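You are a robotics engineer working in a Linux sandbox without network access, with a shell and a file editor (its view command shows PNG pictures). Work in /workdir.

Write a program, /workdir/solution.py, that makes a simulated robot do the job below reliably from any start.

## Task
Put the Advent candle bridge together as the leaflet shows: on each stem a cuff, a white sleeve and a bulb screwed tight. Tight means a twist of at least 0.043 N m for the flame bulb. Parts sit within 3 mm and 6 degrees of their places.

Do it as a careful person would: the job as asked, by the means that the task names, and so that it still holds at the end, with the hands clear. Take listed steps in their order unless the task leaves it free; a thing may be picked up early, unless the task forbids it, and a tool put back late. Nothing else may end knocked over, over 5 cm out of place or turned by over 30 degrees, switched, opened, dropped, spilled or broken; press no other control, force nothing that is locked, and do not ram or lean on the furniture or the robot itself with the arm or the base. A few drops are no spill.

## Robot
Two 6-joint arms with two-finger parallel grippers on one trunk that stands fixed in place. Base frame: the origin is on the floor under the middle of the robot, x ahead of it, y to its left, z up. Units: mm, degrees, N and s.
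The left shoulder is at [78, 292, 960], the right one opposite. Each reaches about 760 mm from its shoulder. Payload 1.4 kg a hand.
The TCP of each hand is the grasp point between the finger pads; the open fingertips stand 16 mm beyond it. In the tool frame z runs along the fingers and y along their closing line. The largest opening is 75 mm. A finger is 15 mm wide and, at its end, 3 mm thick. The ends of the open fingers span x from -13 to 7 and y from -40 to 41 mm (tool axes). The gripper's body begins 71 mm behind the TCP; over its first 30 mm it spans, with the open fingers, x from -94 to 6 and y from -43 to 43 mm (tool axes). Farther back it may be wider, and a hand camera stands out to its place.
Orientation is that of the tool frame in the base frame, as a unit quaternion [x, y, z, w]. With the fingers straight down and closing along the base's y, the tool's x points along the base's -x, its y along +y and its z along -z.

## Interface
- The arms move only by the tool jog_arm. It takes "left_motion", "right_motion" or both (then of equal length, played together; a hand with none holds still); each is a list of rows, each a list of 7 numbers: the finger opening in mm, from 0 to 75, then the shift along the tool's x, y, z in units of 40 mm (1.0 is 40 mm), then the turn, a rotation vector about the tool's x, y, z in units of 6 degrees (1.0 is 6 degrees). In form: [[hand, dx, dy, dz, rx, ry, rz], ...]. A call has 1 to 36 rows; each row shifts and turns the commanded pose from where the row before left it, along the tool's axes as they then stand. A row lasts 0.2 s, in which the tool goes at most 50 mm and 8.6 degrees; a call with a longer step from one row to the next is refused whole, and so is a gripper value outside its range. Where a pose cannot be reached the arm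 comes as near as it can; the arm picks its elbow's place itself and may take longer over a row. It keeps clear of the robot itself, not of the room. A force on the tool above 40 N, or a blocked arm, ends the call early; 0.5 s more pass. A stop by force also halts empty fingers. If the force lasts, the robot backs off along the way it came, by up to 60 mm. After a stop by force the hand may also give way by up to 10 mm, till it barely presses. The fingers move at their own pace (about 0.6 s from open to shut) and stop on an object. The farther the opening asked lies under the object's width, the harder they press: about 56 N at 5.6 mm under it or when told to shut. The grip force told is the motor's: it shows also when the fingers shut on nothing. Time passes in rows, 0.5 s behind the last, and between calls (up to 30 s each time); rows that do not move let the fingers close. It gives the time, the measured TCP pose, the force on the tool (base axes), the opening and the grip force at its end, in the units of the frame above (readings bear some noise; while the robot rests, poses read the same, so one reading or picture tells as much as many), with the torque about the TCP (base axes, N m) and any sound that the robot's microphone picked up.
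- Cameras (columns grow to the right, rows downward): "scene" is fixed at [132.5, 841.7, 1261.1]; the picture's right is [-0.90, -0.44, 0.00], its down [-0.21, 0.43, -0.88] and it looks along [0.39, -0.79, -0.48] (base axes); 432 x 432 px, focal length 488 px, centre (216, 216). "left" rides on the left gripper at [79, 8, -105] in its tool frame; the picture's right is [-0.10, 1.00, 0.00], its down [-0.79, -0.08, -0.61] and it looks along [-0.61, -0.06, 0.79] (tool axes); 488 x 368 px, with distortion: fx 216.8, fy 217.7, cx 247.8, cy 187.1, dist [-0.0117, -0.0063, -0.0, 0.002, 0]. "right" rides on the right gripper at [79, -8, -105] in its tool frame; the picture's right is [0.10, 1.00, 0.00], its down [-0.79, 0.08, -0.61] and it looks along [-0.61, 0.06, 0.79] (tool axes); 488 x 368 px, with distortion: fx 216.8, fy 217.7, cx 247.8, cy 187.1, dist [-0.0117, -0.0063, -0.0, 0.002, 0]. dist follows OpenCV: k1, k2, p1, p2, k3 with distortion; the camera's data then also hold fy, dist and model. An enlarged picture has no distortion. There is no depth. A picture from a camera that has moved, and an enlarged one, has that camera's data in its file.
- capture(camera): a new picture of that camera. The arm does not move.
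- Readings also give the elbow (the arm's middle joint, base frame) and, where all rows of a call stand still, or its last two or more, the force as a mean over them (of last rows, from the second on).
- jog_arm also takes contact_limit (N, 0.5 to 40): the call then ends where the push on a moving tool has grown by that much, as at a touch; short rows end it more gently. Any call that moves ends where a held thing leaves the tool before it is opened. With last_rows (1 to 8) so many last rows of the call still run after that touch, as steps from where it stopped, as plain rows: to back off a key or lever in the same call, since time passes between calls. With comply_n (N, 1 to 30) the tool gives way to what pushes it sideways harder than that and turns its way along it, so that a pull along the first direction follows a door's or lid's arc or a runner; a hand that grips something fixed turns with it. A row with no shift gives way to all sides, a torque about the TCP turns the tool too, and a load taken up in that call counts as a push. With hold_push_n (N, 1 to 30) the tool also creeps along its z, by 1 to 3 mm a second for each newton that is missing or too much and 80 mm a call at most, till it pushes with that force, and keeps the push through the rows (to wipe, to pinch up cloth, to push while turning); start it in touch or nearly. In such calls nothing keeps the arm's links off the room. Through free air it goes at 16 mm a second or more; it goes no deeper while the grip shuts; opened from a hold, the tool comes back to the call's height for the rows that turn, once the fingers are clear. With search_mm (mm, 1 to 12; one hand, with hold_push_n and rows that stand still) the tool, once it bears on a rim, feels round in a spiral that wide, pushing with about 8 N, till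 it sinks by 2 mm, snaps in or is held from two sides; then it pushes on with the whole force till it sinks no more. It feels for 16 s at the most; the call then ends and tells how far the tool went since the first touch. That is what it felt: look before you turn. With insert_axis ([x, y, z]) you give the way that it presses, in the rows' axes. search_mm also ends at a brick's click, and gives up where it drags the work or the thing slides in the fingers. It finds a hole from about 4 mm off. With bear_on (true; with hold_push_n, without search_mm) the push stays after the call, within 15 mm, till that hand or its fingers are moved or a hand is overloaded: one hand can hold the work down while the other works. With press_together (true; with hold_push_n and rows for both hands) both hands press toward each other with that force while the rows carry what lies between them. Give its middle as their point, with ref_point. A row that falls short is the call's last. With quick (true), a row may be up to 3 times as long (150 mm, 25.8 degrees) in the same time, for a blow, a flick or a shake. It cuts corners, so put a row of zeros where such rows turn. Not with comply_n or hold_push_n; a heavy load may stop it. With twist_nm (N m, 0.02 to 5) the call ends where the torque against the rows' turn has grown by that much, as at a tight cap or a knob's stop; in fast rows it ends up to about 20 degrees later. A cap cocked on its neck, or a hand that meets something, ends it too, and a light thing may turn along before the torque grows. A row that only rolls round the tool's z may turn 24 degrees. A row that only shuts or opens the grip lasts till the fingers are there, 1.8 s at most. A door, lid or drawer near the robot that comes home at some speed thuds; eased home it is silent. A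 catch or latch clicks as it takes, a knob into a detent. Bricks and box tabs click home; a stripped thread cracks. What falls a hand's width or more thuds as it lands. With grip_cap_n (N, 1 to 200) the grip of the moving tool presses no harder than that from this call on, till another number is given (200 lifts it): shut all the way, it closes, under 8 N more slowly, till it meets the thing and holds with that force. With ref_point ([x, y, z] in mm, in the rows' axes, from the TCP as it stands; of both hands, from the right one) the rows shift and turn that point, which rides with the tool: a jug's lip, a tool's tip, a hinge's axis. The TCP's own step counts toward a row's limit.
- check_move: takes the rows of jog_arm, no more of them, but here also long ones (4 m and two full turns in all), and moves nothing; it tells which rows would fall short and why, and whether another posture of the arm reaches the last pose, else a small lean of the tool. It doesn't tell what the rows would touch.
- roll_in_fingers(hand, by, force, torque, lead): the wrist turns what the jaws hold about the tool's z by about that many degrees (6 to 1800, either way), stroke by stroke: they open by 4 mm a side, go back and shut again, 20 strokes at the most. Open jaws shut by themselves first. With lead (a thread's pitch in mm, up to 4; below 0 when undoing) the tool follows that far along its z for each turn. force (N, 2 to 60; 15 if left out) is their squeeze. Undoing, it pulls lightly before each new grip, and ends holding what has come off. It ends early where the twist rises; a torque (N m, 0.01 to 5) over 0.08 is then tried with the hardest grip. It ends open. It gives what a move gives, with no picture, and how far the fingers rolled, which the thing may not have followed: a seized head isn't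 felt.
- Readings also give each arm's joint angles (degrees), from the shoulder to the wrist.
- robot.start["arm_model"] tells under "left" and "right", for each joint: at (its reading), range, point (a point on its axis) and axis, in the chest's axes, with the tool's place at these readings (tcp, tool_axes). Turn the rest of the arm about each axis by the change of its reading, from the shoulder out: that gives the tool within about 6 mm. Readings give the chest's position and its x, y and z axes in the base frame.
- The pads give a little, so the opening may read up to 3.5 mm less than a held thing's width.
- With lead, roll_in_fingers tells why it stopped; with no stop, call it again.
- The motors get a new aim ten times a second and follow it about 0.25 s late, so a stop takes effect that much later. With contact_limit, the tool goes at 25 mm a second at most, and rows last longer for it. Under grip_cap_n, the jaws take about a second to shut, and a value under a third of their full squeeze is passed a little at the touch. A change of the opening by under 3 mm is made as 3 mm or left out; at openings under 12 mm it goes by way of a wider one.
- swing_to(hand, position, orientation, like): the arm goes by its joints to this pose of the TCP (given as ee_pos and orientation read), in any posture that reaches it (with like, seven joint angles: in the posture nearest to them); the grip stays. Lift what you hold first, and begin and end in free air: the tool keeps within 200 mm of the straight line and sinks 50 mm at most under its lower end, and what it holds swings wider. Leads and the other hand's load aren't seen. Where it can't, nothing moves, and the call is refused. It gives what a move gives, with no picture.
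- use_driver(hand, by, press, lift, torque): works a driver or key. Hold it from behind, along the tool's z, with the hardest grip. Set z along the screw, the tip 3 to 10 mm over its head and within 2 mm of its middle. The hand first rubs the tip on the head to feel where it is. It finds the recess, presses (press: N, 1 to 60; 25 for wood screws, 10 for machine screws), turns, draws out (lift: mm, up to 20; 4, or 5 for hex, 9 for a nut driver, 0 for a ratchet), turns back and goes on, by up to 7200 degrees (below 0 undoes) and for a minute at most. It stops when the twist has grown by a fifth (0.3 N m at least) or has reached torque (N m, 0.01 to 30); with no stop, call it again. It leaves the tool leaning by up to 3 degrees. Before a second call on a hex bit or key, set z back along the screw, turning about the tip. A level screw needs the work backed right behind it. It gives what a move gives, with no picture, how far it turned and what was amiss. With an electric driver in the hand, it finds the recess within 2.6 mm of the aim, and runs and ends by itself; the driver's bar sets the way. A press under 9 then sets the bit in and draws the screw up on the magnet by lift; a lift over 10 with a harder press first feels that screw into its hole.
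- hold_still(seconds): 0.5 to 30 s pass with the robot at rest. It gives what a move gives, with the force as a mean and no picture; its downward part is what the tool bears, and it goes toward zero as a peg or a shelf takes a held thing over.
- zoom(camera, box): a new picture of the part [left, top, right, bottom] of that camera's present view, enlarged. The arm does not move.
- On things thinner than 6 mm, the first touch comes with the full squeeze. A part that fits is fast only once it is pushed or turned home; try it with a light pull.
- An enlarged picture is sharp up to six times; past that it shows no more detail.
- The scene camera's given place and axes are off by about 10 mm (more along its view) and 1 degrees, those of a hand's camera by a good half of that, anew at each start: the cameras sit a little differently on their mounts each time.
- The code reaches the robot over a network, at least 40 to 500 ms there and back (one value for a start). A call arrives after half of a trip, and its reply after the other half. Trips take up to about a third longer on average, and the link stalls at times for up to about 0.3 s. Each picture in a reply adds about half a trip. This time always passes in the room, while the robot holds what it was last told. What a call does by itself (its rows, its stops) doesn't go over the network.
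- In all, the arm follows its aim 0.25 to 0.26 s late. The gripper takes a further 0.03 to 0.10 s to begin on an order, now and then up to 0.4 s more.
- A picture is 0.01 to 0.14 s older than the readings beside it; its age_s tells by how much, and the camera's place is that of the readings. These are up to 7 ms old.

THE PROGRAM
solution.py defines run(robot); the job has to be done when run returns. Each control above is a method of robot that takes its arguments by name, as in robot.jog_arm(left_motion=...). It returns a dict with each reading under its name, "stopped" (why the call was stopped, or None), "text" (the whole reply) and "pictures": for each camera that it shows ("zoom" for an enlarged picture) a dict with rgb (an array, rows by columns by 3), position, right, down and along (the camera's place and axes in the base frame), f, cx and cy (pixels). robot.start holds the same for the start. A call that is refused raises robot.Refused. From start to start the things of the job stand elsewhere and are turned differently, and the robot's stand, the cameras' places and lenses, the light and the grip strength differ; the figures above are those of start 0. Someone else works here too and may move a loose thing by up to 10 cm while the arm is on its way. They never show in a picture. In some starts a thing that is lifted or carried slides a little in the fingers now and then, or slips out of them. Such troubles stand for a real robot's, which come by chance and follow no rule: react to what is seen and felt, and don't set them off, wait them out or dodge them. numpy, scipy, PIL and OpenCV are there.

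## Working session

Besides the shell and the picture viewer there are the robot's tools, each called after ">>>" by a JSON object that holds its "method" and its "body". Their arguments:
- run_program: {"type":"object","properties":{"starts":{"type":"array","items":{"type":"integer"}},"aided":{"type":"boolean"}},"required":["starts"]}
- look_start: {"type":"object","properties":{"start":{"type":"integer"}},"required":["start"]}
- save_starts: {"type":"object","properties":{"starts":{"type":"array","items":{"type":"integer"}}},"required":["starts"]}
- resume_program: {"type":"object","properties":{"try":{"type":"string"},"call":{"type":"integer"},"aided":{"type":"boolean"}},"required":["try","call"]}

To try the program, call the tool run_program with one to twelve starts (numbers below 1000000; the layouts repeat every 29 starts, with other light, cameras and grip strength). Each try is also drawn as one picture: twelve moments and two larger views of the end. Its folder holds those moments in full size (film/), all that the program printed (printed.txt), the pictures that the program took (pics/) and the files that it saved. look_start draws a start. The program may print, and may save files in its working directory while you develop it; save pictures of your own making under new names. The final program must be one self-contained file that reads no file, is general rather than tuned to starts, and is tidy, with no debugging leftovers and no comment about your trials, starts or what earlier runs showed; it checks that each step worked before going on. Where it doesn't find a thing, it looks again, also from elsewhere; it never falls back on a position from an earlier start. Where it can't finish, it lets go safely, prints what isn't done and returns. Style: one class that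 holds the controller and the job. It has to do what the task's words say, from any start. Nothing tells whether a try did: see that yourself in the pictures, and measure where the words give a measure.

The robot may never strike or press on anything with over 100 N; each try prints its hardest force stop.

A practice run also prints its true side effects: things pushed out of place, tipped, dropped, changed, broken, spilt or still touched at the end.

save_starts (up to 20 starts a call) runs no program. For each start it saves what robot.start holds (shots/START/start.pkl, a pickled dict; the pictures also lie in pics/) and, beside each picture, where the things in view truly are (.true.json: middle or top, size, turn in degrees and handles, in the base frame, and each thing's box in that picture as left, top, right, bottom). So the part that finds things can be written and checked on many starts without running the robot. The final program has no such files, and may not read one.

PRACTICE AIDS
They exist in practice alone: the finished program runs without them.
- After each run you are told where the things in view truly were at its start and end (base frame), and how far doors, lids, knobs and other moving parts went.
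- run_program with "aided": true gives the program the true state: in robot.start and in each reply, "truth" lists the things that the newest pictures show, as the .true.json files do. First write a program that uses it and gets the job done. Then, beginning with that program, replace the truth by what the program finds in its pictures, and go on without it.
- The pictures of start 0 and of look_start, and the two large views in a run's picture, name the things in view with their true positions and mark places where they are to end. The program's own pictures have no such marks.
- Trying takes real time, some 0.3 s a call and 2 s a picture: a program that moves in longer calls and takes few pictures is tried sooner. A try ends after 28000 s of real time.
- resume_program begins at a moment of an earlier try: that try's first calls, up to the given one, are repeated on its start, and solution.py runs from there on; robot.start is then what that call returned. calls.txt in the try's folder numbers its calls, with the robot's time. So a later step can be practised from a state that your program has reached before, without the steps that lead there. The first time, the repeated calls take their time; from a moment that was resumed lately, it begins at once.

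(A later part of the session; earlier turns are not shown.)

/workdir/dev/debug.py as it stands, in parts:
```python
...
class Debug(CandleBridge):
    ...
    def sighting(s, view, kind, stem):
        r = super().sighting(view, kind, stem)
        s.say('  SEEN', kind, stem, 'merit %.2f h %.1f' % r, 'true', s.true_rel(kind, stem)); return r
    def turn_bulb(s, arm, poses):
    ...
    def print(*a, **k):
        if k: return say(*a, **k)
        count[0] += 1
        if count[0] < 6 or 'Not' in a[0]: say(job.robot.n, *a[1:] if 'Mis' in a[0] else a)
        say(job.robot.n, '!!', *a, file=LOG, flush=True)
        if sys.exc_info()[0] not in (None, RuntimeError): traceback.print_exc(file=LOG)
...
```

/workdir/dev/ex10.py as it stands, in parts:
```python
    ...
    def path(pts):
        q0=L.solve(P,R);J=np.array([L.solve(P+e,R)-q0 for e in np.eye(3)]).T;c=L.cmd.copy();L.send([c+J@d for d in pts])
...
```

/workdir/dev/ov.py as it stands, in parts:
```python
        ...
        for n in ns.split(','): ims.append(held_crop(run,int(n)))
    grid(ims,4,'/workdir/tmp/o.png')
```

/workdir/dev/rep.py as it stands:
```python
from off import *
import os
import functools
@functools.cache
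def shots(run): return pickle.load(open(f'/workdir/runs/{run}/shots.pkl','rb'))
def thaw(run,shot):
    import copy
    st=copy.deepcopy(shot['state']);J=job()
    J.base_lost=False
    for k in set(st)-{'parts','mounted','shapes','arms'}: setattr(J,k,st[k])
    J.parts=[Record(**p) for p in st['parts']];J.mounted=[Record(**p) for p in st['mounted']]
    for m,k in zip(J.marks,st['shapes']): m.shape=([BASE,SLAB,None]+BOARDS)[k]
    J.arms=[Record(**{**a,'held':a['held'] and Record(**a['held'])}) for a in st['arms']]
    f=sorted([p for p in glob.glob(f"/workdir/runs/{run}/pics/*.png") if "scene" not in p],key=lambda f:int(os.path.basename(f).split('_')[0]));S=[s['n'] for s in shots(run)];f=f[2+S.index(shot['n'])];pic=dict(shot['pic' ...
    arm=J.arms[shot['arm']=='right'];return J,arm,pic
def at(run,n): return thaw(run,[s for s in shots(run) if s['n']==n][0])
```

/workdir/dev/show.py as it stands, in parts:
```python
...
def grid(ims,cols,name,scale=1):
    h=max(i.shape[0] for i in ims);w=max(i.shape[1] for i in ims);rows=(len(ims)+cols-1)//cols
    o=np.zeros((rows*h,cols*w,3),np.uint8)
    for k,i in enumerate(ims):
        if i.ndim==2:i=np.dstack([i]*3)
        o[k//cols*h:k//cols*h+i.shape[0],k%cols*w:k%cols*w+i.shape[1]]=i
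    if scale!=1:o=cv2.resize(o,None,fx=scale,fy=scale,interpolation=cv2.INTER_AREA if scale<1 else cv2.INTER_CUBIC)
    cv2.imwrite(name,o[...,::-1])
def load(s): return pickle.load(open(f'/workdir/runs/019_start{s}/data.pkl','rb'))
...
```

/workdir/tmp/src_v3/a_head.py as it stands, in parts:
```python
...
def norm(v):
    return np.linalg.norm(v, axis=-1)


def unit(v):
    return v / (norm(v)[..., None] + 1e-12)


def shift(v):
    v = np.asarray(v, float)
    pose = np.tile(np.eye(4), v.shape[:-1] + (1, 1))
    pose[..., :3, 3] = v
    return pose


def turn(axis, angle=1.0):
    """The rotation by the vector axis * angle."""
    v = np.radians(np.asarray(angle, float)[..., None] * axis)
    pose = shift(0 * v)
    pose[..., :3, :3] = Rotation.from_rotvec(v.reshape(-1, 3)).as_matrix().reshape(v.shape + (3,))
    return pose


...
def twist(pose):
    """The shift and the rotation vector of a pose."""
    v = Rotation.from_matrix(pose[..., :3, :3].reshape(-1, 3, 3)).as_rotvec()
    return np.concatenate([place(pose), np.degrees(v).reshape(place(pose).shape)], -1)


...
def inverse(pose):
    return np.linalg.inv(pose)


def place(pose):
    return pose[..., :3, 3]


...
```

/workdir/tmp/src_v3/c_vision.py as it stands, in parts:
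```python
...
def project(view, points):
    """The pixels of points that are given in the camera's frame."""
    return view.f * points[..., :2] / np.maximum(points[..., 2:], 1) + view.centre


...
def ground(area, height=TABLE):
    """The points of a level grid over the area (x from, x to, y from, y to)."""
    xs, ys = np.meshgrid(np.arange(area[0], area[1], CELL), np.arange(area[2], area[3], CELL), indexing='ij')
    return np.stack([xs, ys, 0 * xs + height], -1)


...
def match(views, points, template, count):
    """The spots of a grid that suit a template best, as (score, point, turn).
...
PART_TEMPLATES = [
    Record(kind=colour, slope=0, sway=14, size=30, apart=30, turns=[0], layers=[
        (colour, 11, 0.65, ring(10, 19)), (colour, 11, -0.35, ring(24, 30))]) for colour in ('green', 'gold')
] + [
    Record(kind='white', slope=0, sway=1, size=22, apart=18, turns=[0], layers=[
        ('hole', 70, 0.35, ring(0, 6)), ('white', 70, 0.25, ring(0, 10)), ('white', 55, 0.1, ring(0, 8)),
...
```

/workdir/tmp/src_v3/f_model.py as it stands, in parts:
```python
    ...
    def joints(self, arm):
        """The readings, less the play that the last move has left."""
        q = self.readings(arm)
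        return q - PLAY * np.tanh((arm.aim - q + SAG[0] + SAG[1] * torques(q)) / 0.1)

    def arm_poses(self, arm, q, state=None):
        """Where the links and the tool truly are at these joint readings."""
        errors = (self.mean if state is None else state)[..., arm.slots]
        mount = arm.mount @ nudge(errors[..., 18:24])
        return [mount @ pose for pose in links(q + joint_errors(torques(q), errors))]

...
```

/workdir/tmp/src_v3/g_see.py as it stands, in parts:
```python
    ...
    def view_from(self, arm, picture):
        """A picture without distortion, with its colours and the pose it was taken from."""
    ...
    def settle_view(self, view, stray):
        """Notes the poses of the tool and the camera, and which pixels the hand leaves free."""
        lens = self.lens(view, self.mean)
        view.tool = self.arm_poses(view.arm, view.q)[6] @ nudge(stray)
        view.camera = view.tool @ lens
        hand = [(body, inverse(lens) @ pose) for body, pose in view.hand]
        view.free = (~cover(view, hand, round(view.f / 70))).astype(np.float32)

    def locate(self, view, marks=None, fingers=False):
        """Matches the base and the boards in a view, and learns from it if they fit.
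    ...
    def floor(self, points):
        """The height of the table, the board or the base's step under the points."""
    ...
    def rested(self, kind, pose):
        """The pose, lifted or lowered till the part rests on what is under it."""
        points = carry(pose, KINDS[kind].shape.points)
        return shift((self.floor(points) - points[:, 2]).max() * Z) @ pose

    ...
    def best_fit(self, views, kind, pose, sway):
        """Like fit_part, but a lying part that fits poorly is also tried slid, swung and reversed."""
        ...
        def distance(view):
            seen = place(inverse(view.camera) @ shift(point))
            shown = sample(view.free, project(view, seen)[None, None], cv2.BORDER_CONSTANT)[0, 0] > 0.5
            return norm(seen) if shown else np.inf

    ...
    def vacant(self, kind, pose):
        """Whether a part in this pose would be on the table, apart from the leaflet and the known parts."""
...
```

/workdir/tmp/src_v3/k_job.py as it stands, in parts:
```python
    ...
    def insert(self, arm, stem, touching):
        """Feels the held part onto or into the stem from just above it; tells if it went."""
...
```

View /workdir/runs/026_start21/film.png

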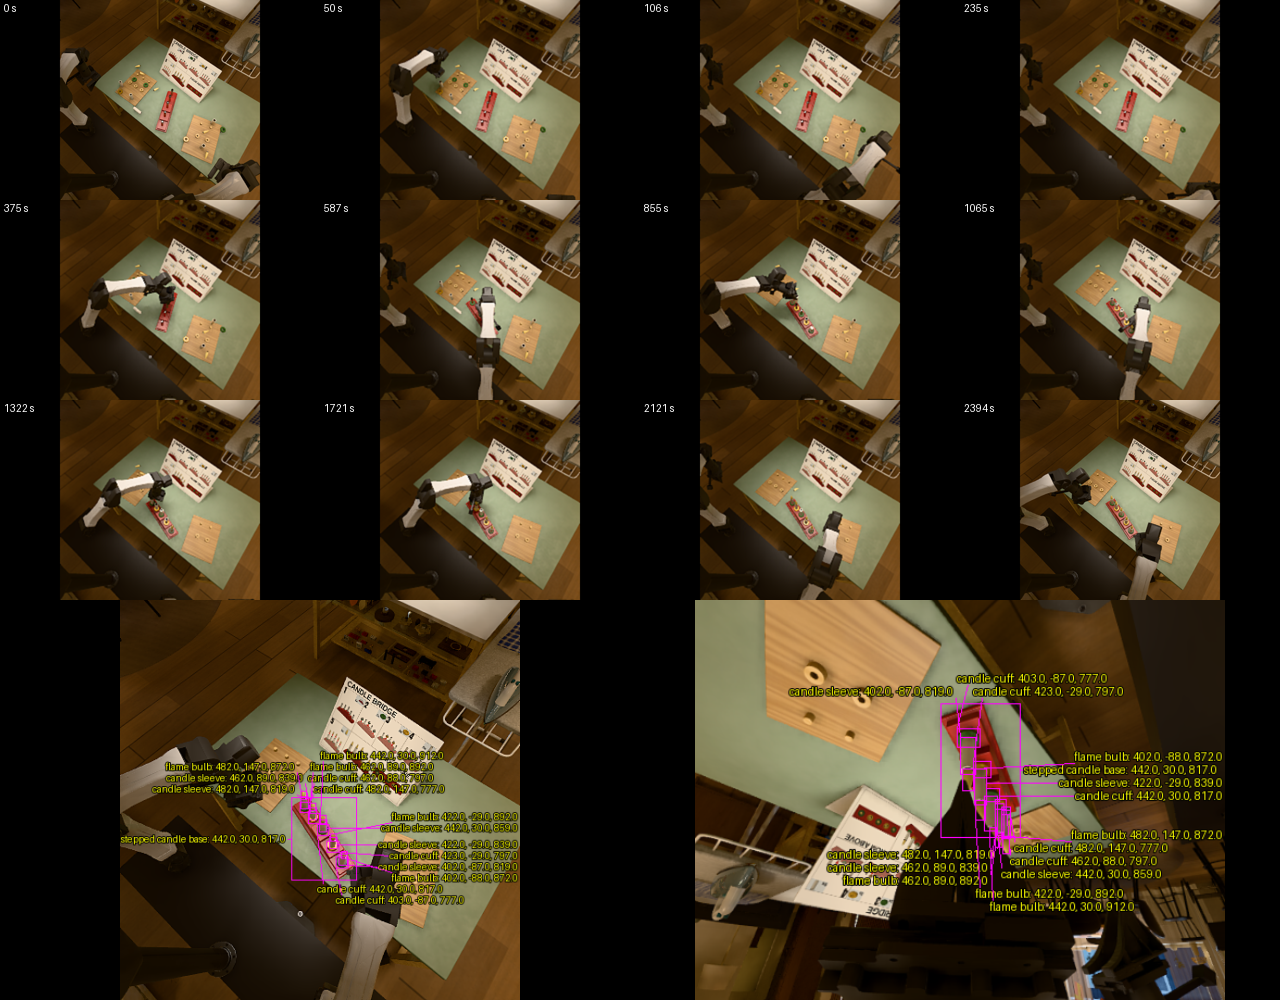

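```bash
cd /workdir/dev && export OMP_NUM_THREADS=1; cat > tr.py <<'EOF'
from rep import *
run,a,b=sys.argv[1],int(sys.argv[2]),int(sys.argv[3])
for S in shots(run):
    if a<=S['n']<=b and 'dist' in S['pic']:
        r=S['state']['reply'];T=r.get('truth',[]);B=[t for t in T if 'base' in t['name']];arm=S['arm']
        p=np.array(r[arm+'_ee_pos']);bu=[t for t in T if 'bulb' in t['name']]
        bu=min(bu,key=lambda t:norm(t['centre']-p)) if bu else None
        print(S['n'],arm[0],p,'q',np.round(r[arm+'_joint angles']).astype(int),'F',r[arm+'_force'],'| base',B and (B[0]['centre'],B[0]['yaw'],B[0]['tilt']),'| bulb',bu and (bu['centre'],bu['yaw'],bu['tilt']))
EOF
python tr.py 026_start17 625 740; echo; python tr.py 026_start21 474 512; echo; python tr.py 026_start4 780 815; sed -n '716,722p' ../runs/026_start17/calls.txt | cut -c1-300
```

```text
628 l [379.5  21.3 913.9] q [ 64  40   0  93  54 147 -87] F [0.6, -2.9, 0.7] | base ([398.0, -31.0, 817.0], -69.0, 0) | bulb ([381.0, 29.0, 908.0], -95.0, 8)
633 l [375.3  21.2 903. ] q [ 63  38   0  94  54 140 -89] F [-3.1, 1.9, 4.8] | base ([398.0, -31.0, 817.0], -69.0, 0) | bulb ([375.0, 27.0, 898.0], -94.0, 0)
639 l [375.   21.1 904.4] q [ 63  38   0  94  54 141 -88] F [0.4, -1.4, -3.8] | base ([398.0, -31.0, 817.0], -69.0, 0) | bulb ([375.0, 27.0, 899.0], -93.0, 0)
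646 l [380.5  20.4 905.6] q [ 64  41   0  93  53 147 -87] F [-1.1, 0.8, 3.4] | base ([398.0, -31.0, 817.0], -69.0, 0) | bulb ([381.0, 27.0, 901.0], -93.0, 6)
649 l [374.9  22.1 913.3] q [ 63  38   0  92  56 140 -88] F [-1.4, -1.0, -2.1] | base ([398.0, -31.0, 817.0], -69.0, 0) | bulb ([375.0, 27.0, 907.0], -93.0, 1)
656 l [385.7  28.3 896.4] q [ 62  40   0  95  50 145 -90] F [-0.9, 3.1, 2.7] | base ([398.0, -31.0, 817.0], -69.0, 0) | bulb ([387.0, 35.0, 892.0], -92.0, 4)
662 l [376.6  23.3 914. ] q [ 63  39   0  92  57 143 -88] F [-0.6, -2.2, 0.4] | base ([398.0, -31.0, 817.0], -69.0, 0) | bulb ([377.0, 29.0, 908.0], -93.0, 2)
666 l [374.9  20.5 903.4] q [ 64  39   0  93  54 142 -88] F [-1.3, 1.9, 2.5] | base ([399.0, -30.0, 817.0], -68.0, 0) | bulb ([376.0, 28.0, 898.0], -87.0, 0)
671 l [ 328.7 -156.7  819.5] q [59 41  0 92  9 88 -3] F [-0.9, 1.4, 0.7] | base ([399.0, -30.0, 817.0], -68.0, 0) | bulb ([323.0, -162.0, 809.0], 31.0, 92)
686 r [ 330.2 -169.3  825.4] q [ 50  34   0 115  49 124 -66] F [-1.0, 0.3, 1.1] | base ([399.0, -30.0, 817.0], -68.0, 0) | bulb ([320.0, -164.0, 747.0], 36.0, 96)
695 r [ 329.9 -180.5  827.5] q [ 49  33   0 115  49 123 -65] F [-1.1, -0.1, -1.7] | base ([399.0, -30.0, 817.0], -68.0, 0) | bulb ([320.0, -167.0, 812.0], 36.0, 96)
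700 r [382.5  15.6 938.3] q [ 34  13   0 115   5  53 -25] F [-0.8, -0.1, 1.1] | base ([399.0, -30.0, 817.0], -68.0, 0) | bulb ([378.0, 31.0, 955.0], -65.0, 1)
704 r [378.7  16.5 896.3] q [ 34  17   0 120  -3  54 -25] F [1.0, 0.3, -0.5] | base ([399.0, -30.0, 817.0], -68.0, 0) | bulb ([376.0, 30.0, 912.0], -65.0, 2)
709 r [376.8  13.4 881.7] q [ 34  18   0 122  -7  53 -25] F [-5.4, -5.1, 3.6] | base ([397.0, -31.0, 817.0], -68.0, 0) | bulb ([374.0, 27.0, 898.0], -66.0, 0)
715 r [375.6  12.3 896. ] q [ 34  16   0 120  -3  53 -25] F [-0.3, 0.1, -1.2] | base ([392.0, -33.0, 817.0], -66.0, 0) | bulb ([372.0, 27.0, 912.0], -67.0, 2)
724 r [373.8  14.5 932.1] q [ 55  12   0 115   8 125  29] F [-1.4, -2.7, -1.2] | base ([392.0, -37.0, 817.0], -66.0, 0) | bulb ([374.0, 25.0, 946.0], -147.0, 5)
727 r [369.4  10.1 896. ] q [ 56  14   0 124  -7 125  27] F [-0.5, -0.6, 2.9] | base ([392.0, -37.0, 817.0], -66.0, 0) | bulb ([370.0, 20.0, 911.0], -146.0, 2)
734 r [370.    8.6 884. ] q [ 55  16   0 125  -8 124  27] F [-2.0, -3.1, 2.4] | base ([392.0, -38.0, 817.0], -66.0, 0) | bulb ([369.0, 20.0, 900.0], -154.0, 3)
739 r [372.3   6.5 936.8] q [ 54   9   0 119   4 124  27] F [-1.1, -0.6, -1.2] | base ([395.0, -36.0, 817.0], -65.0, 0) | bulb ([369.0, 20.0, 898.0], -154.0, 0)

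476 r [ 427.  -362.7  828. ] q [-14  13   0 134  -3  72 -26] F [-0.6, 0.8, -3.1] | base ([444.0, 30.0, 817.0], -108.0, 0) | bulb ([424.0, -363.0, 818.0], 110.0, 95)
480 r [401.5 -91.6 921.6] q [ 8 35  0 98 55 35 80] F [-2.2, -0.3, 0.2] | base ([444.0, 30.0, 817.0], -108.0, 0) | bulb ([404.0, -87.0, 927.0], -26.0, 1)
483 r [404.4 -92.2 883.4] q [  8  40   0 100  48  36  80] F [2.5, -1.6, 0.0] | base ([444.0, 30.0, 817.0], -108.0, 0) | bulb ([407.0, -87.0, 889.0], -26.0, 0)
492 r [409.9 -91.8 985.8] q [ 32  35   0  56  81  90 -10] F [-2.6, -1.6, -1.1] | base ([444.0, 29.0, 817.0], -108.0, 0) | bulb ([402.0, -98.0, 977.0], 114.0, 67)
498 l [406.   72.6 993.2] q [ 34  32   0  60  76  88 -10] F [-3.6, 1.8, -1.5] | base ([444.0, 29.0, 817.0], -108.0, 0) | bulb ([603.0, 213.0, 748.0], -110.0, 92)
501 l [450.2  79.3 993.2] q [28 40  0 46 83 98 50] F [-4.7, 1.9, -2.7] | base ([444.0, 29.0, 817.0], -108.0, 0) | bulb ([603.0, 213.0, 748.0], -110.0, 92)
504 l [412.6 412.2 990.4] q [-14  27   0  68  81  90 -27] F [3.9, 0.5, 0.4] | base ([444.0, 29.0, 817.0], -108.0, 0) | bulb ([642.0, 399.0, 755.0], -158.0, 96)
509 r [401.8 -92.2 923.3] q [ 8 34  0 98 54 35 80] F [-1.1, -0.6, 0.3] | base ([444.0, 29.0, 817.0], -108.0, 0) | bulb ([404.0, -87.0, 929.0], -24.0, 4)

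783 l [317.7 573.8 821.6] q [-34  28   0 111  36 134  85] F [2.4, 1.2, -1.4] | base ([426.0, 85.0, 817.0], 61.0, 0) | bulb ([319.0, 569.0, 811.0], 30.0, 95)
792 l [314.1 572.8 819. ] q [-26  36   0 110  36 125 -84] F [-0.9, 1.6, 0.2] | base ([426.0, 85.0, 817.0], 61.0, 0) | bulb ([320.0, 568.0, 747.0], 30.0, 96)
803 l [314.3 576.3 820.1] q [-27  36   0 110  36 125 -84] F [-1.4, -0.1, 1.5] | base ([426.0, 85.0, 817.0], 61.0, 0) | bulb ([320.0, 568.0, 747.0], 30.0, 96)
813 l [312.5 575.7 819.1] q [-27  36   0 110  36 125 -84] F [2.2, 0.3, -2.2] | base ([426.0, 85.0, 817.0], 61.0, 0) | bulb ([319.0, 568.0, 807.0], 30.0, 96)
716 1345.9 s zoom
717 1346.8 s jog_arm
718 1347.6 s jog_arm
719 1348.4 s jog_arm
720 1353.3 s jog_arm
721 1354.7 s jog_arm
722 1359.6 s jog_arm
```

```bash
cd /workdir && grep SURVEY runs/026_start21/log.txt | cut -c1-900; awk '$1>=845' runs/026_start21/log.txt | grep -v "  look\|SEEN bulb . merit 0\|stroke" | cut -c1-170
```

```text
58 SURVEY [ 505.    36.    22.4  512.5  357.9    3.   502.1 -276.5   16.3] 14 [('green', [567, 303, 756], 2.37), ('green', [547, 411, 755], 2.31), ('green', [642, -360, 751], 2.3), ('gold', [392, 418, 756], 2.1), ('gold', [419, -198, 756], 1.75), ('white', [364, 207, 753], 2.26), ('white', [410, 305, 783], 1.99), ('white', [442, -307, 783], 1.88), ('white', [440, 446, 783], 1.84), ('white', [632, -273, 783], 1.82), ('bulb', [423, -360, 756], 2.33), ('bulb', [669, 487, 749], 2.15), ('bulb', [549, -272, 756], 2.13), ('bulb', [631, 406, 756], 1.68)]
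863   SEEN bulb 3 merit 2.19 h 17.4 true [-0.2  0.4 17. ] t0
863   TWISTS [0.05, 0.03, 0.06, 0.05, 0.05, 0.06, 0.01, 0.2, 0.18] True
863   choose 2 inf
863 !! Mishap: no bulb is within reach
863 RECOVER
907   missing [0, 0, 0, 1] False
907   choose 2 inf
907 !! Mishap: no bulb is within reach
907 RECOVER
921   SEEN bulb 2 merit 1.13 h 15.5 true [20. 59. -3.] t0
954   missing [0, 0, 0, 1] False
954   choose 2 inf
954 !! Mishap: no bulb is within reach
954 RECOVER
962   missing [0, 0, 0, 0] False
962   choose 2 3.6 right bulb [ 483.4 -175.   756.3] slope 94 head -166 az 13 lean 34 open 28 
969   choose 2 inf
969 !! Mishap: no bulb is within reach
969 RECOVER
980   missing [0, 0, 0, 0] False
980   choose 2 10.2 left bulb [590.6 218.7 748.6] slope 88 head -18 az -18 lean 40 open 28 
984   choose 2 10.2 left bulb [591.7 218.4 748.5] slope 91 head -18 az -18 lean 40 open 28 
991     held 0.66 [-1.7 -0.  12.8] lean 132.2 side 2.0 taken [-2.   0.7 12.2] 131.9 o 15.7
991 SET DOWN
995     held 0.6 [ 0.7  0.9 10. ] lean 133.3 side 1.7 taken [-2.   0.7 12.2] 131.9 o 15.7
1000     unsettled [1.  0.3 1.2]
1003   at [355.5 520.2 748.3]
1003   choose 2 1.4 left bulb [355.5 520.2 748.3] slope 96 head 99 az -260 lean -19 open 28 
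1007   choose 2 1.7 left bulb [360.5 523.8 748.4] slope 91 head 99 az -260 lean -19 open 28 
1015     held 0.57 [-8.1 -0.8  5.1] lean 70.5 side -1.6 taken [-8.3 -0.9  4.7] 71.7 o 16.0
1015 MOUNT bulb 2 left az 0.0 lean 70 cost 0.6
1020     held 0.62 [-8.3 -0.   4.8] lean 70.7 side -1.3 taken [-8.3 -0.9  4.7] 71.7 o 16.0
1023     held 0.66 [-8.4 -0.6  4.8] lean 70.5 side -1.2 taken [-8.3 -0.9  4.7] 71.7 o 16.0
1027     held 0.7 [-9.  -0.3  4.8] lean 69.5 side -0.8 taken [-8.3 -0.9  4.7] 71.7 o 16.0
1027   INSERT bulb lean 69 True tool [-1.4 -0.3 -5.2] miss [-1.4 -0.1 -1.2] across 0.9 along -1.6 true [ 1.  0. 23.] t0 Fz 4.6
1031   SEEN bulb 2 merit 1.57 h 22.0 true [ 0.  0. 23.] t0
1031 SCREW 2
1086   SEEN bulb 2 merit 1.73 h 17.3 true [ 0.  0. 17.] t0
1086   TWISTS [0.04, 0.09, 0.04, 0.04, 0.07, 0.04, 0.04, 0.05, 0.17, 0.16] True
```

```bash
cd /workdir && for s in 4 8 11 12 14 15 16 17 19 20 21 22; do grep -h "INSERT bulb" runs/026_start$s/log.txt | sed "s/^/$s /" | sed 's/INSERT bulb//; s/miss \[[^]]*\]//; s/  */ /g' | cut -c1-120; done
```

```text
4 458 lean 72 True tool [-2. -0.2 -5.2] across 1.4 along -1.0 true [ 0.9 0.5 23. ] t0 Fz 2.4
4 540 lean 63 True tool [-0.6 0.6 -5.1] across 1.2 along -1.0 true [ 0.9 0.3 23. ] t0 Fz 4.2
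4 621 lean 87 True tool [-0.9 -0.2 -5.7] across 1.2 along -0.5 true [ 0.1 -0.1 23. ] t0 Fz 1.8
4 701 lean 57 False tool [ 1.7 -0.1 -1.8] across 1.9 along 5.0 true [ 1. -1.3 25. ] t2 Fz 2.2
4 709 lean 57 True tool [ 0.3 0.2 -5.2] across 1.0 along 2.6 true [-0.9 0.2 23. ] t0 Fz 2.1
4 829 lean 56 True tool [ 1.4 -1.6 -5.2] across 0.9 along 0.3 true [ 0. 0. 23.] t0 Fz 0.3
8 435 lean 68 True tool [-0.8 -2. -4.9] across 0.8 along -2.4 true [ 0.5 0.1 23. ] t0 Fz 3.5
8 519 lean -62 True tool [0.9 1.3 0.7] across 0.3 along -1.1 true [ 0.5 -0.1 23. ] t0 Fz 2.6
8 622 lean 78 True tool [ 0. -0.5 -5.7] across 1.7 along -1.3 true [ 0.2 -0.9 23. ] t0 Fz 1.9
8 728 lean 50 True tool [-1.8 0.9 -5.9] across 0.7 along 1.0 true [ 0.8 -0.1 23. ] t1 Fz 2.3
8 833 lean 77 True tool [-1.5 -0.4 -6.1] across 1.7 along -0.6 true [ 0. 0. 23.] t0 Fz 2.4
11 421 lean 57 True tool [-2.6 -1.7 -5.2] across 1.5 along -0.3 true [-0.5 0. 23. ] t0 Fz 3.8
11 505 lean 57 True tool [ 0.3 0.7 -4.7] across 1.1 along -2.5 true [ 0.5 0.1 23. ] t0 Fz 2.5
11 610 lean 67 True tool [-2.6 0.9 -5. ] across 1.5 along -0.8 true [-0.8 0.7 23. ] t0 Fz 3.4
11 717 lean 63 True tool [-0.9 0.1 -4.8] across 1.2 along -2.3 true [ 0.8 0.3 23. ] t0 Fz 3.1
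11 833 lean 71 True tool [-1.9 -1.2 -4.7] across 1.4 along 2.5 true [ 0. 0. 23.] t0 Fz 3.3
12 448 lean 78 True tool [-0.9 0.6 -3.9] across 1.8 along -0.9 true [-0.3 0.2 23. ] t0 Fz -0.9
12 529 lean -58 True tool [-0.3 1.3 -2.8] across 1.7 along -0.5 true [-0.7 -0.2 23. ] t0 Fz 2.3
12 614 lean -65 False tool [ 2.2 -1.4 -1.6] across 3.2 along -4.1 true [-0.2 -0. 23. ] t0 Fz 3.7
12 624 lean -64 True tool [ 1.3 -3.4 -3.6] across 0.6 along -0.4 true [-0.2 -0. 23. ] t0 Fz 1.7
12 736 lean 83 True tool [-0.4 -0.4 -2.7] across 2.2 along 0.3 true [ 1.2 0. 23. ] t0 Fz 0.0
12 846 lean 73 True tool [ 0.9 0.9 -5.8] across 1.3 along -1.7 true [ 0. 0. 23.] t0 Fz 2.5
14 427 lean 67 True tool [-1.3 -1.2 -5.7] across 1.2 along -2.0 true [-0.1 0.2 23. ] t0 Fz 2.0
14 507 lean 76 True tool [ 0. 1. -5.2] across 1.9 along -0.0 true [ 0.2 0.3 23. ] t0 Fz 0.9
14 600 lean -51 True tool [-0. 0.1 -2.2] across 0.3 along -2.0 true [-0.2 -0.9 23. ] t0 Fz 2.1
14 694 lean 71 False tool [ 1.6 0.9 -1.9] across 1.1 along 2.0 true [ 6.2 1.9 26. ] t7 Fz 2.2
14 704 lean 72 False tool [ 0.8 0.2 -4. ] across 1.6 along -0.6 true [ 3.2 0.9 26. ] t7 Fz 1.6
14 712 lean 71 False tool [ 2.1 -0. -2. ] across 2.1 along 0.8 true [ 7.2 0.9 26. ] t1 Fz 2.4
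14 724 lean 72 False tool [ 1.3 0.8 -2.4] across 1.4 along 1.7 true [ 6.2 1.9 26. ] t6 Fz 1.7
14 737 lean 72 False tool [ 1.5 0.6 -3.1] across 1.5 along -1.1 true [ 3.2 0.9 26. ] t9 Fz 1.8
14 746 lean 74 False tool [ 2.3 -0.2 -3.5] across 1.7 along 6.0 true [12.2 0.9 25. ] t6 Fz 1.1
14 786 lean 51 True tool [-0.4 -0.2 -4.7] across 0.8 along 1.2 true [ 0.2 0.9 23. ] t0 Fz 0.7
14 902 lean 52 True tool [ 0.3 -1. -4.8] across 0.9 along -0.9 true [ 0. 0. 23.] t0 Fz 3.7
15 459 lean 82 True tool [-2.1 0.3 -4.7] across 1.1 along -0.8 true [-0.7 0.9 23. ] t0 Fz 3.0
15 545 lean 55 False tool [ 2.6 -0.6 -3.4] across 0.8 along -1.3 true [ 1.7 1.1 24. ] t7 Fz 1.3
15 556 lean 54 True tool [ 0.6 0.1 -4.5] across 0.7 along -0.4 true [ 0.5 0.2 23. ] t0 Fz 2.7
15 647 lean 83 True tool [-0.6 0.8 -4.9] across 1.3 along -0.2 true [ 0.2 -0.1 23. ] t0 Fz 2.5
15 733 lean 77 True tool [ 1.3 -0.1 -4.6] across 1.2 along 0.1 true [-0.2 -0.9 23. ] t0 Fz 2.0
15 814 lean -61 True tool [-0.7 -1.2 -2.9] across 0.2 along -1.3 true [ 0. 0. 23.] t0 Fz 4.5
16 436 lean 80 True tool [-1.3 0.1 -4.4] across 1.5 along 1.1 true [ 0.7 -0.3 23. ] t0 Fz 0.1
16 522 lean 93 True tool [-0.6 0.8 -4.6] across 1.6 along -0.4 true [-0.7 0.3 23. ] t0 Fz 4.1
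16 616 lean 73 True tool [ 0.2 0.6 -6.1] across 1.5 along -0.7 true [ 0.8 -0.2 23. ] t0 Fz 2.6
16 704 lean -51 True tool [ 1.5 -0.1 -2.6] across 0.3 along -1.3 true [-0.1 0.4 23. ] t0 Fz 3.5
16 793 lean -62 True tool [ 0.1 -0.5 -2.5] across 0.3 along -1.5 true [ 0. 0. 23.] t0 Fz -1.2
17 436 lean 54 True tool [-3.1 -1.4 -4.8] across 0.8 along -2.2 true [-0.5 0. 23. ] t0 Fz 3.5
17 522 lean 93 True tool [-2. -0.6 -5.3] across 1.1 along 0.1 true [ 0.6 0.5 23. ] t0 Fz 3.0
17 613 lean -54 False tool [-1.6 -0.8 -0.9] across 3.0 along -5.5 true [-1.8 -0.9 23. ] t7 Fz 3.6
17 624 lean -57 False tool [ 2.5 -0.8 5.3] across 1.6 along -7.0 true [ 5.2 1.1 26. ] t2 Fz 4.4
17 634 lean -53 False tool [ 0.6 -0.2 -1.6] across 2.4 along -5.7 true [-0.8 0.1 23. ] t0 Fz 4.8
17 647 lean -50 False tool [ 2.2 -1.3 2.1] across 8.1 along -6.3 true [ 5.2 0.1 26. ] t6 Fz 3.4
17 657 lean -53 False tool [ 2.7 2.4 -1.4] across 11.1 along 6.5 true [11.2 8.1 17. ] t4 Fz 2.7
17 667 lean -54 False tool [ 2.3 1.2 -1.1] across 2.1 along -5.8 true [ 0.2 0.5 23. ] t0 Fz 2.5
17 710 lean 58 False tool [-1.6 -1.4 -5.3] across 1.6 along 0.9 true [ 0.2 0.5 23. ] t0 Fz 3.6
17 735 lean 56 True tool [-4.2 -2.7 -3.4] across 2.0 along 0.5 true [ 2.2 1.4 25. ] t3 Fz 2.4
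17 822 lean 74 True tool [ 1.1 -0. -4.2] across 0.4 along 2.1 true [-1.2 0.6 23. ] t0 Fz 2.1
17 913 lean -57 True tool [-1. 0.2 -0.9] across 0.1 along -2.2 true [ 0. 0. 23.] t0 Fz 1.4
19 438 lean 72 True tool [ 0. -0.2 -6.2] across 1.5 along -0.6 true [-1.1 0.2 23. ] t0 Fz 3.3
19 530 lean 46 True tool [-1. -0.6 -3.8] across 0.4 along 0.4 true [-1. 0.3 23. ] t6 Fz 3.7
19 614 lean 67 True tool [ 0.1 -1. -6.8] across 1.7 along -0.8 true [-0. -0.2 23. ] t0 Fz 0.6
19 707 lean 82 True tool [-0.1 -0.1 -5.2] across 1.4 along -0.4 true [ 0. -0.8 23. ] t0 Fz 0.1
19 805 lean 83 True tool [-1.6 -0.6 -5.7] across 1.1 along -2.1 true [ 0. 0. 23.] t0 Fz 1.3
20 424 lean 63 True tool [-1.9 -1.1 -4.4] across 1.2 along -1.8 true [-0.6 -0.5 23. ] t0 Fz 1.3
20 509 lean -46 True tool [-1.5 -2.1 -3.2] across 0.1 along -0.5 true [-0.4 -0.8 23. ] t0 Fz 3.4
20 591 lean 51 True tool [-1.8 0.1 -4.9] across 0.8 along -0.4 true [ 0.2 0. 23. ] t0 Fz 4.3
20 672 lean 81 True tool [ 1.4 -0.8 -4.4] across 0.8 along 4.9 true [-1.2 -0.4 23. ] t0 Fz -0.6
20 785 lean 58 True tool [ 0.7 0.5 -4.4] across 0.1 along 4.1 true [ 0. 0. 23.] t0 Fz 4.1
21 518 lean -60 True tool [ 0. -0.9 -2. ] across 0.2 along -1.4 true [-0.7 -0.1 23. ] t0 Fz 3.5
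21 604 lean 98 True tool [ 0.9 -0.1 -4.5] across 1.3 along 0.1 true [-0.3 0.1 23. ] t0 Fz 2.0
21 688 lean -42 True tool [-1.6 -0.8 -0.3] across 0.6 along -3.3 true [ 0.2 -0. 23. ] t0 Fz 3.5
21 806 lean 68 True tool [-2.2 -1.2 -5.3] across 1.6 along -2.1 true [-0.2 -0.6 23. ] t0 Fz 0.5
21 1027 lean 69 True tool [-1.4 -0.3 -5.2] across 0.9 along -1.6 true [ 1. 0. 23.] t0 Fz 4.6
22 422 lean 75 False tool [ 0.9 -1.2 -3.5] across 0.7 along -1.5 true [-1.7 1.5 24. ] t7 Fz 0.7
22 430 lean 76 True tool [ 1.3 -1.6 -6.2] across 0.6 along -1.2 true [-0.6 -0.5 25. ] t6 Fz 1.5
22 513 lean -51 True tool [-0.5 1.1 -3. ] across 0.4 along -0.9 true [-1.4 0.5 23. ] t0 Fz 2.5
22 596 lean -53 True tool [-1.8 -1.9 -6.1] across 0.7 along -0.1 true [-0.8 0.2 23. ] t0 Fz -0.6
22 711 lean 58 True tool [-1.4 -0.2 -5. ] across 0.9 along -0.6 true [-0.2 -0.2 23. ] t0 Fz 1.1
22 822 lean 72 True tool [-0.1 -0.9 -5.8] across 1.7 along -1.2 true [ 0. 0. 23.] t0 Fz 1.8
```

```bash
cd /workdir/dev && export OMP_NUM_THREADS=1; cat > t10.py <<'EOF'
from rep import *
run='026_start21';P=np.array([591,218.5,748.5]);ims=[]
for S in shots(run):
    if 'dist' in S['pic'] and (60<S['n']<160 or 863<S['n']<985):
        J,arm,pic=thaw(run,S)
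        q=J.joints(arm);cam=J.arm_poses(arm,q)[6]@shift([79,0,-105]);d=P-place(cam)
        if norm(d)>520 or unit(d)@(cam[:3,:3]@[-.61,0,.79])<.6: continue
        v=J.view_from(arm,pic);J.locate(v)
        u=project(v,place(inverse(v.camera)@shift(P)))
        if not(0<u[0]<488 and 0<u[1]<368):continue
        pose=J.rested('bulb',shift(P)@turn(Z,-18)@turn(Y,94))
        f=J.best_fit([v],'bulb',pose,7)
        pts=ground((560,620,190,250));pts[...,2]=J.floor(pts)
        sc=match([v],pts,PART_TEMPLATES[-1],1)[0]
        print(S['n'],arm.name,int(norm(d)),u.round(),'merit %.2f'%f.merit,'score %.2f'%sc[0],sc[1],sc[2],J.vacant('bulb',pose),distance([J.leaflet],P).round())
        M=np.array([[4,0,110-4*u[0]],[0,4,110-4*u[1]]])
        a=cv2.warpAffine((255*(v.rgb/255.)**.8).astype(np.uint8),M,(220,220),flags=cv2.INTER_CUBIC);cv2.putText(a,str(S['n']),(3,14),0,.5,(255,0,0),1)
        b=cv2.warpAffine((255*v.colours['bulb']).astype(np.uint8),M,(220,220))
        ims+= [a,np.dstack([b]*3)]
grid(ims[:24],6,'/workdir/tmp/o.png')
EOF
python t10.py
```

```text
66 left 488 [326. 172.] merit 1.29 score -0.01 [618. 248. 740.] 312.0 True 99.0
78 left 464 [198. 172.] merit 1.29 score -0.01 [618. 248. 740.] 312.0 True 99.0
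90 left 419 [358. 150.] merit 1.26 score -0.01 [618. 190. 740.] 48.0 True 99.0
93 left 373 [208.  91.] merit 1.29 score -0.01 [618. 190. 740.] 48.0 True 99.0
101 left 392 [120.  14.] merit 1.43 score 0.15 [594. 196. 740.] 168.0 True 99.0
117 left 497 [330. 273.] merit 1.39 score 0.14 [586. 224. 740.] 12.0 True 99.0
136 left 388 [397.  63.] merit 1.10 score -0.01 [618. 248. 740.] 312.0 True 99.0
871 left 467 [252. 180.] merit 1.54 score 0.17 [594. 216. 740.] 336.0 True 99.0
874 left 415 [142. 123.] merit 1.35 score 0.04 [560. 190. 740.] 300.0 True 99.0
886 left 353 [133.  46.] merit 1.27 score -0.01 [618. 190. 740.] 48.0 True 99.0
899 left 508 [ 12. 110.] merit 1.25 score 0.14 [592. 194. 740.] 168.0 True 99.0
936 left 488 [326. 173.] merit 1.35 score -0.00 [584. 222. 740.] 48.0 True 99.0
939 left 464 [199. 172.] merit 1.48 score 0.62 [598. 214. 740.] 180.0 True 99.0
942 left 420 [358. 151.] merit 1.36 score -0.01 [618. 190. 740.] 48.0 True 99.0
945 left 373 [208.  91.] merit 1.51 score 0.17 [592. 220. 740.] 336.0 True 99.0
948 left 394 [121.  14.] merit 1.40 score 0.15 [594. 196. 740.] 168.0 True 99.0
954 left 498 [328. 273.] merit 1.29 score 0.13 [584. 224. 740.] 12.0 True 99.0
959 left 482 [184. 204.] merit 1.27 score 0.05 [618. 248. 740.] 312.0 True 99.0
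962 left 441 [277. 158.] merit 1.24 score 0.65 [566. 214. 740.] 240.0 True 99.0
968 right 493 [452. 190.] merit 1.58 score 0.55 [606. 230. 740.] 264.0 True 99.0
980 left 431 [388.  91.] merit 2.02 score 0.79 [594. 218. 740.] 336.0 True 99.0
983 left 170 [231.  88.] merit 1.54 score 0.32 [612. 214. 740.] 192.0 False 99.0
```

View /workdir/tmp/o.png

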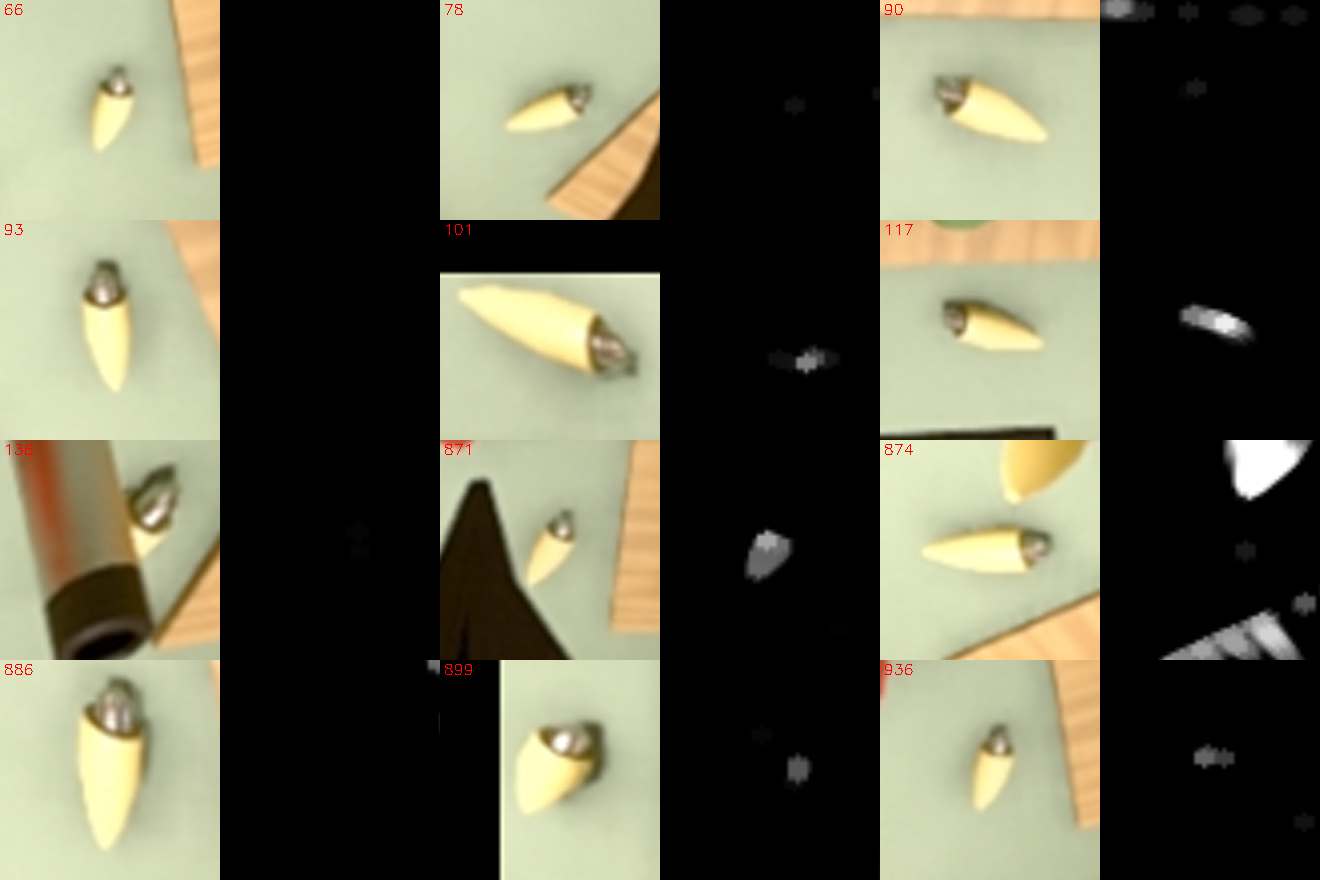

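```bash
cd /workdir/dev && export OMP_NUM_THREADS=1; cat > cb0.py <<'EOF'
# survey views of full runs, located with the final calibration + true parts mapped into my frame
from rep import *
def survey(run):
    SS=shots(run);n_end=int([l for l in open(f'/workdir/runs/{run}/log.txt') if 'SURVEY' in l][0].split()[0])
    after=[s for s in SS if s['n']>n_end][0];J0,_,_=thaw(run,after);out=[];T={}
    for S in SS:
        if S['n']<=n_end and 'dist' in S['pic']:
            J,arm,pic=thaw(run,S);J.mean=J0.mean.copy();J.information=J0.information;J.base_lost=False
            for m,m0 in zip(J.marks,J0.marks): m.shape=m0.shape
            v=J.view_from(arm,pic);J.locate(v)
            out.append(dict(n=S['n'],stray=twist(inverse(J0.arm_poses(arm,v.q)[6])@v.tool),located=v.located))
            for t in S['state']['reply'].get('truth',[]): T[t['name'],tuple(np.round(np.array(t['centre'])/6))]=t
    return dict(after=after['n'],views=out,truth=list(T.values()))
def load_survey(run):
    D=pickle.load(open(f'/workdir/tmp/sv_{run}.pkl','rb'));J0,_,_=at(run,D['after']);V=[]
    for d in D['views']:
        J,arm,pic=at(run,d['n']);J.mean=J0.mean;v=J.view_from(arm,pic);v.arm=J0.arms[arm.name=='right'];J0.settle_view(v,d['stray']);v.located=d['located'];v.n=d['n'];V.append(v)
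    # map the truth by the base and the boards
    A=np.array([t['centre'][:2] for t in D['truth'] if 'board' in t['name'] or 'base' in t['name']]);B=J0.mean[60:].reshape(3,3)[:,:2]
    B=B[norm(A[:,None]-B).argmin(1)];a,b=A-A.mean(0),B-B.mean(0);ang=np.degrees(np.arctan2((a[:,0]*b[:,1]-a[:,1]*b[:,0]).sum(),(a*b).sum()))
    M=shift([*B.mean(0),0])@turn(Z,ang)@shift([*-A.mean(0),0]);P=[]
    for t in D['truth']:
        k=t['name'].split()[-1]
        if k in('cuff','sleeve','bulb'):
            p=place(M@shift(t['centre']))
            if all(norm(p-o.p)>9 for o in P): P.append(Record(name=k,p=p,yaw=t['yaw']+ang,tilt=t['tilt']))
    return J0,V,P
RUNS=[os.path.basename(r) for r in sorted(glob.glob('/workdir/runs/02[5-9]_*')+glob.glob('/workdir/runs/03*'))]
if __name__=='__main__':
    for run in RUNS[int(sys.argv[1])::2]:
        if not os.path.exists(f'/workdir/tmp/sv_{run}.pkl'): pickle.dump(survey(run),open(f'/workdir/tmp/sv_{run}.pkl','wb'))
        J,V,P=load_survey(run);print(run,len(V),sum(v.located for v in V),len(P),len(J.parts),max(min(norm(place(p.pose)-t.p) for t in P) for p in J.parts).round(1),flush=True)
EOF
(python cb0.py 0 & python cb0.py 1; wait) 2>&1 | sort; python - <<'EOF'
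import sys;sys.path.insert(0,'/workdir/dev')
from rep import *
print([t['name'] for t in shots('026_start21')[3]['state']['reply']['truth']])
EOF
```

```text
025_start0 16 16 15 14 4.7
025_start1 16 16 15 15 6.6
025_start10 16 16 15 15 3.2
025_start13 16 16 15 15 2.1
025_start18 16 16 15 15 2.6
025_start2 16 16 15 14 2.8
025_start26 16 16 15 15 7.3
025_start3 16 16 15 15 6.2
025_start5 16 16 15 15 4.2
025_start6 16 16 15 14 6.4
025_start7 16 15 15 15 7.4
025_start9 16 16 15 15 4.5
026_start11 16 16 15 15 3.1
026_start12 16 16 15 15 3.1
026_start14 16 16 15 15 3.5
026_start15 16 16 15 15 5.1
026_start16 16 16 15 14 3.3
026_start17 16 16 15 15 2.4
026_start19 16 16 15 15 3.8
026_start20 16 16 15 15 3.2
026_start21 16 16 15 14 4.9
026_start22 16 16 15 15 5.1
026_start4 16 16 15 15 7.3
026_start8 16 15 15 15 4.9
['stepped candle base', 'candle cuff', 'candle sleeve', 'candle cuff', 'candle sleeve', 'candle cuff', 'candle sleeve', 'candle cuff', 'candle sleeve', 'candle cuff', 'candle sleeve', 'flame bulb', 'flame bulb', 'flame bulb', 'flame bulb', 'flame bulb']
```

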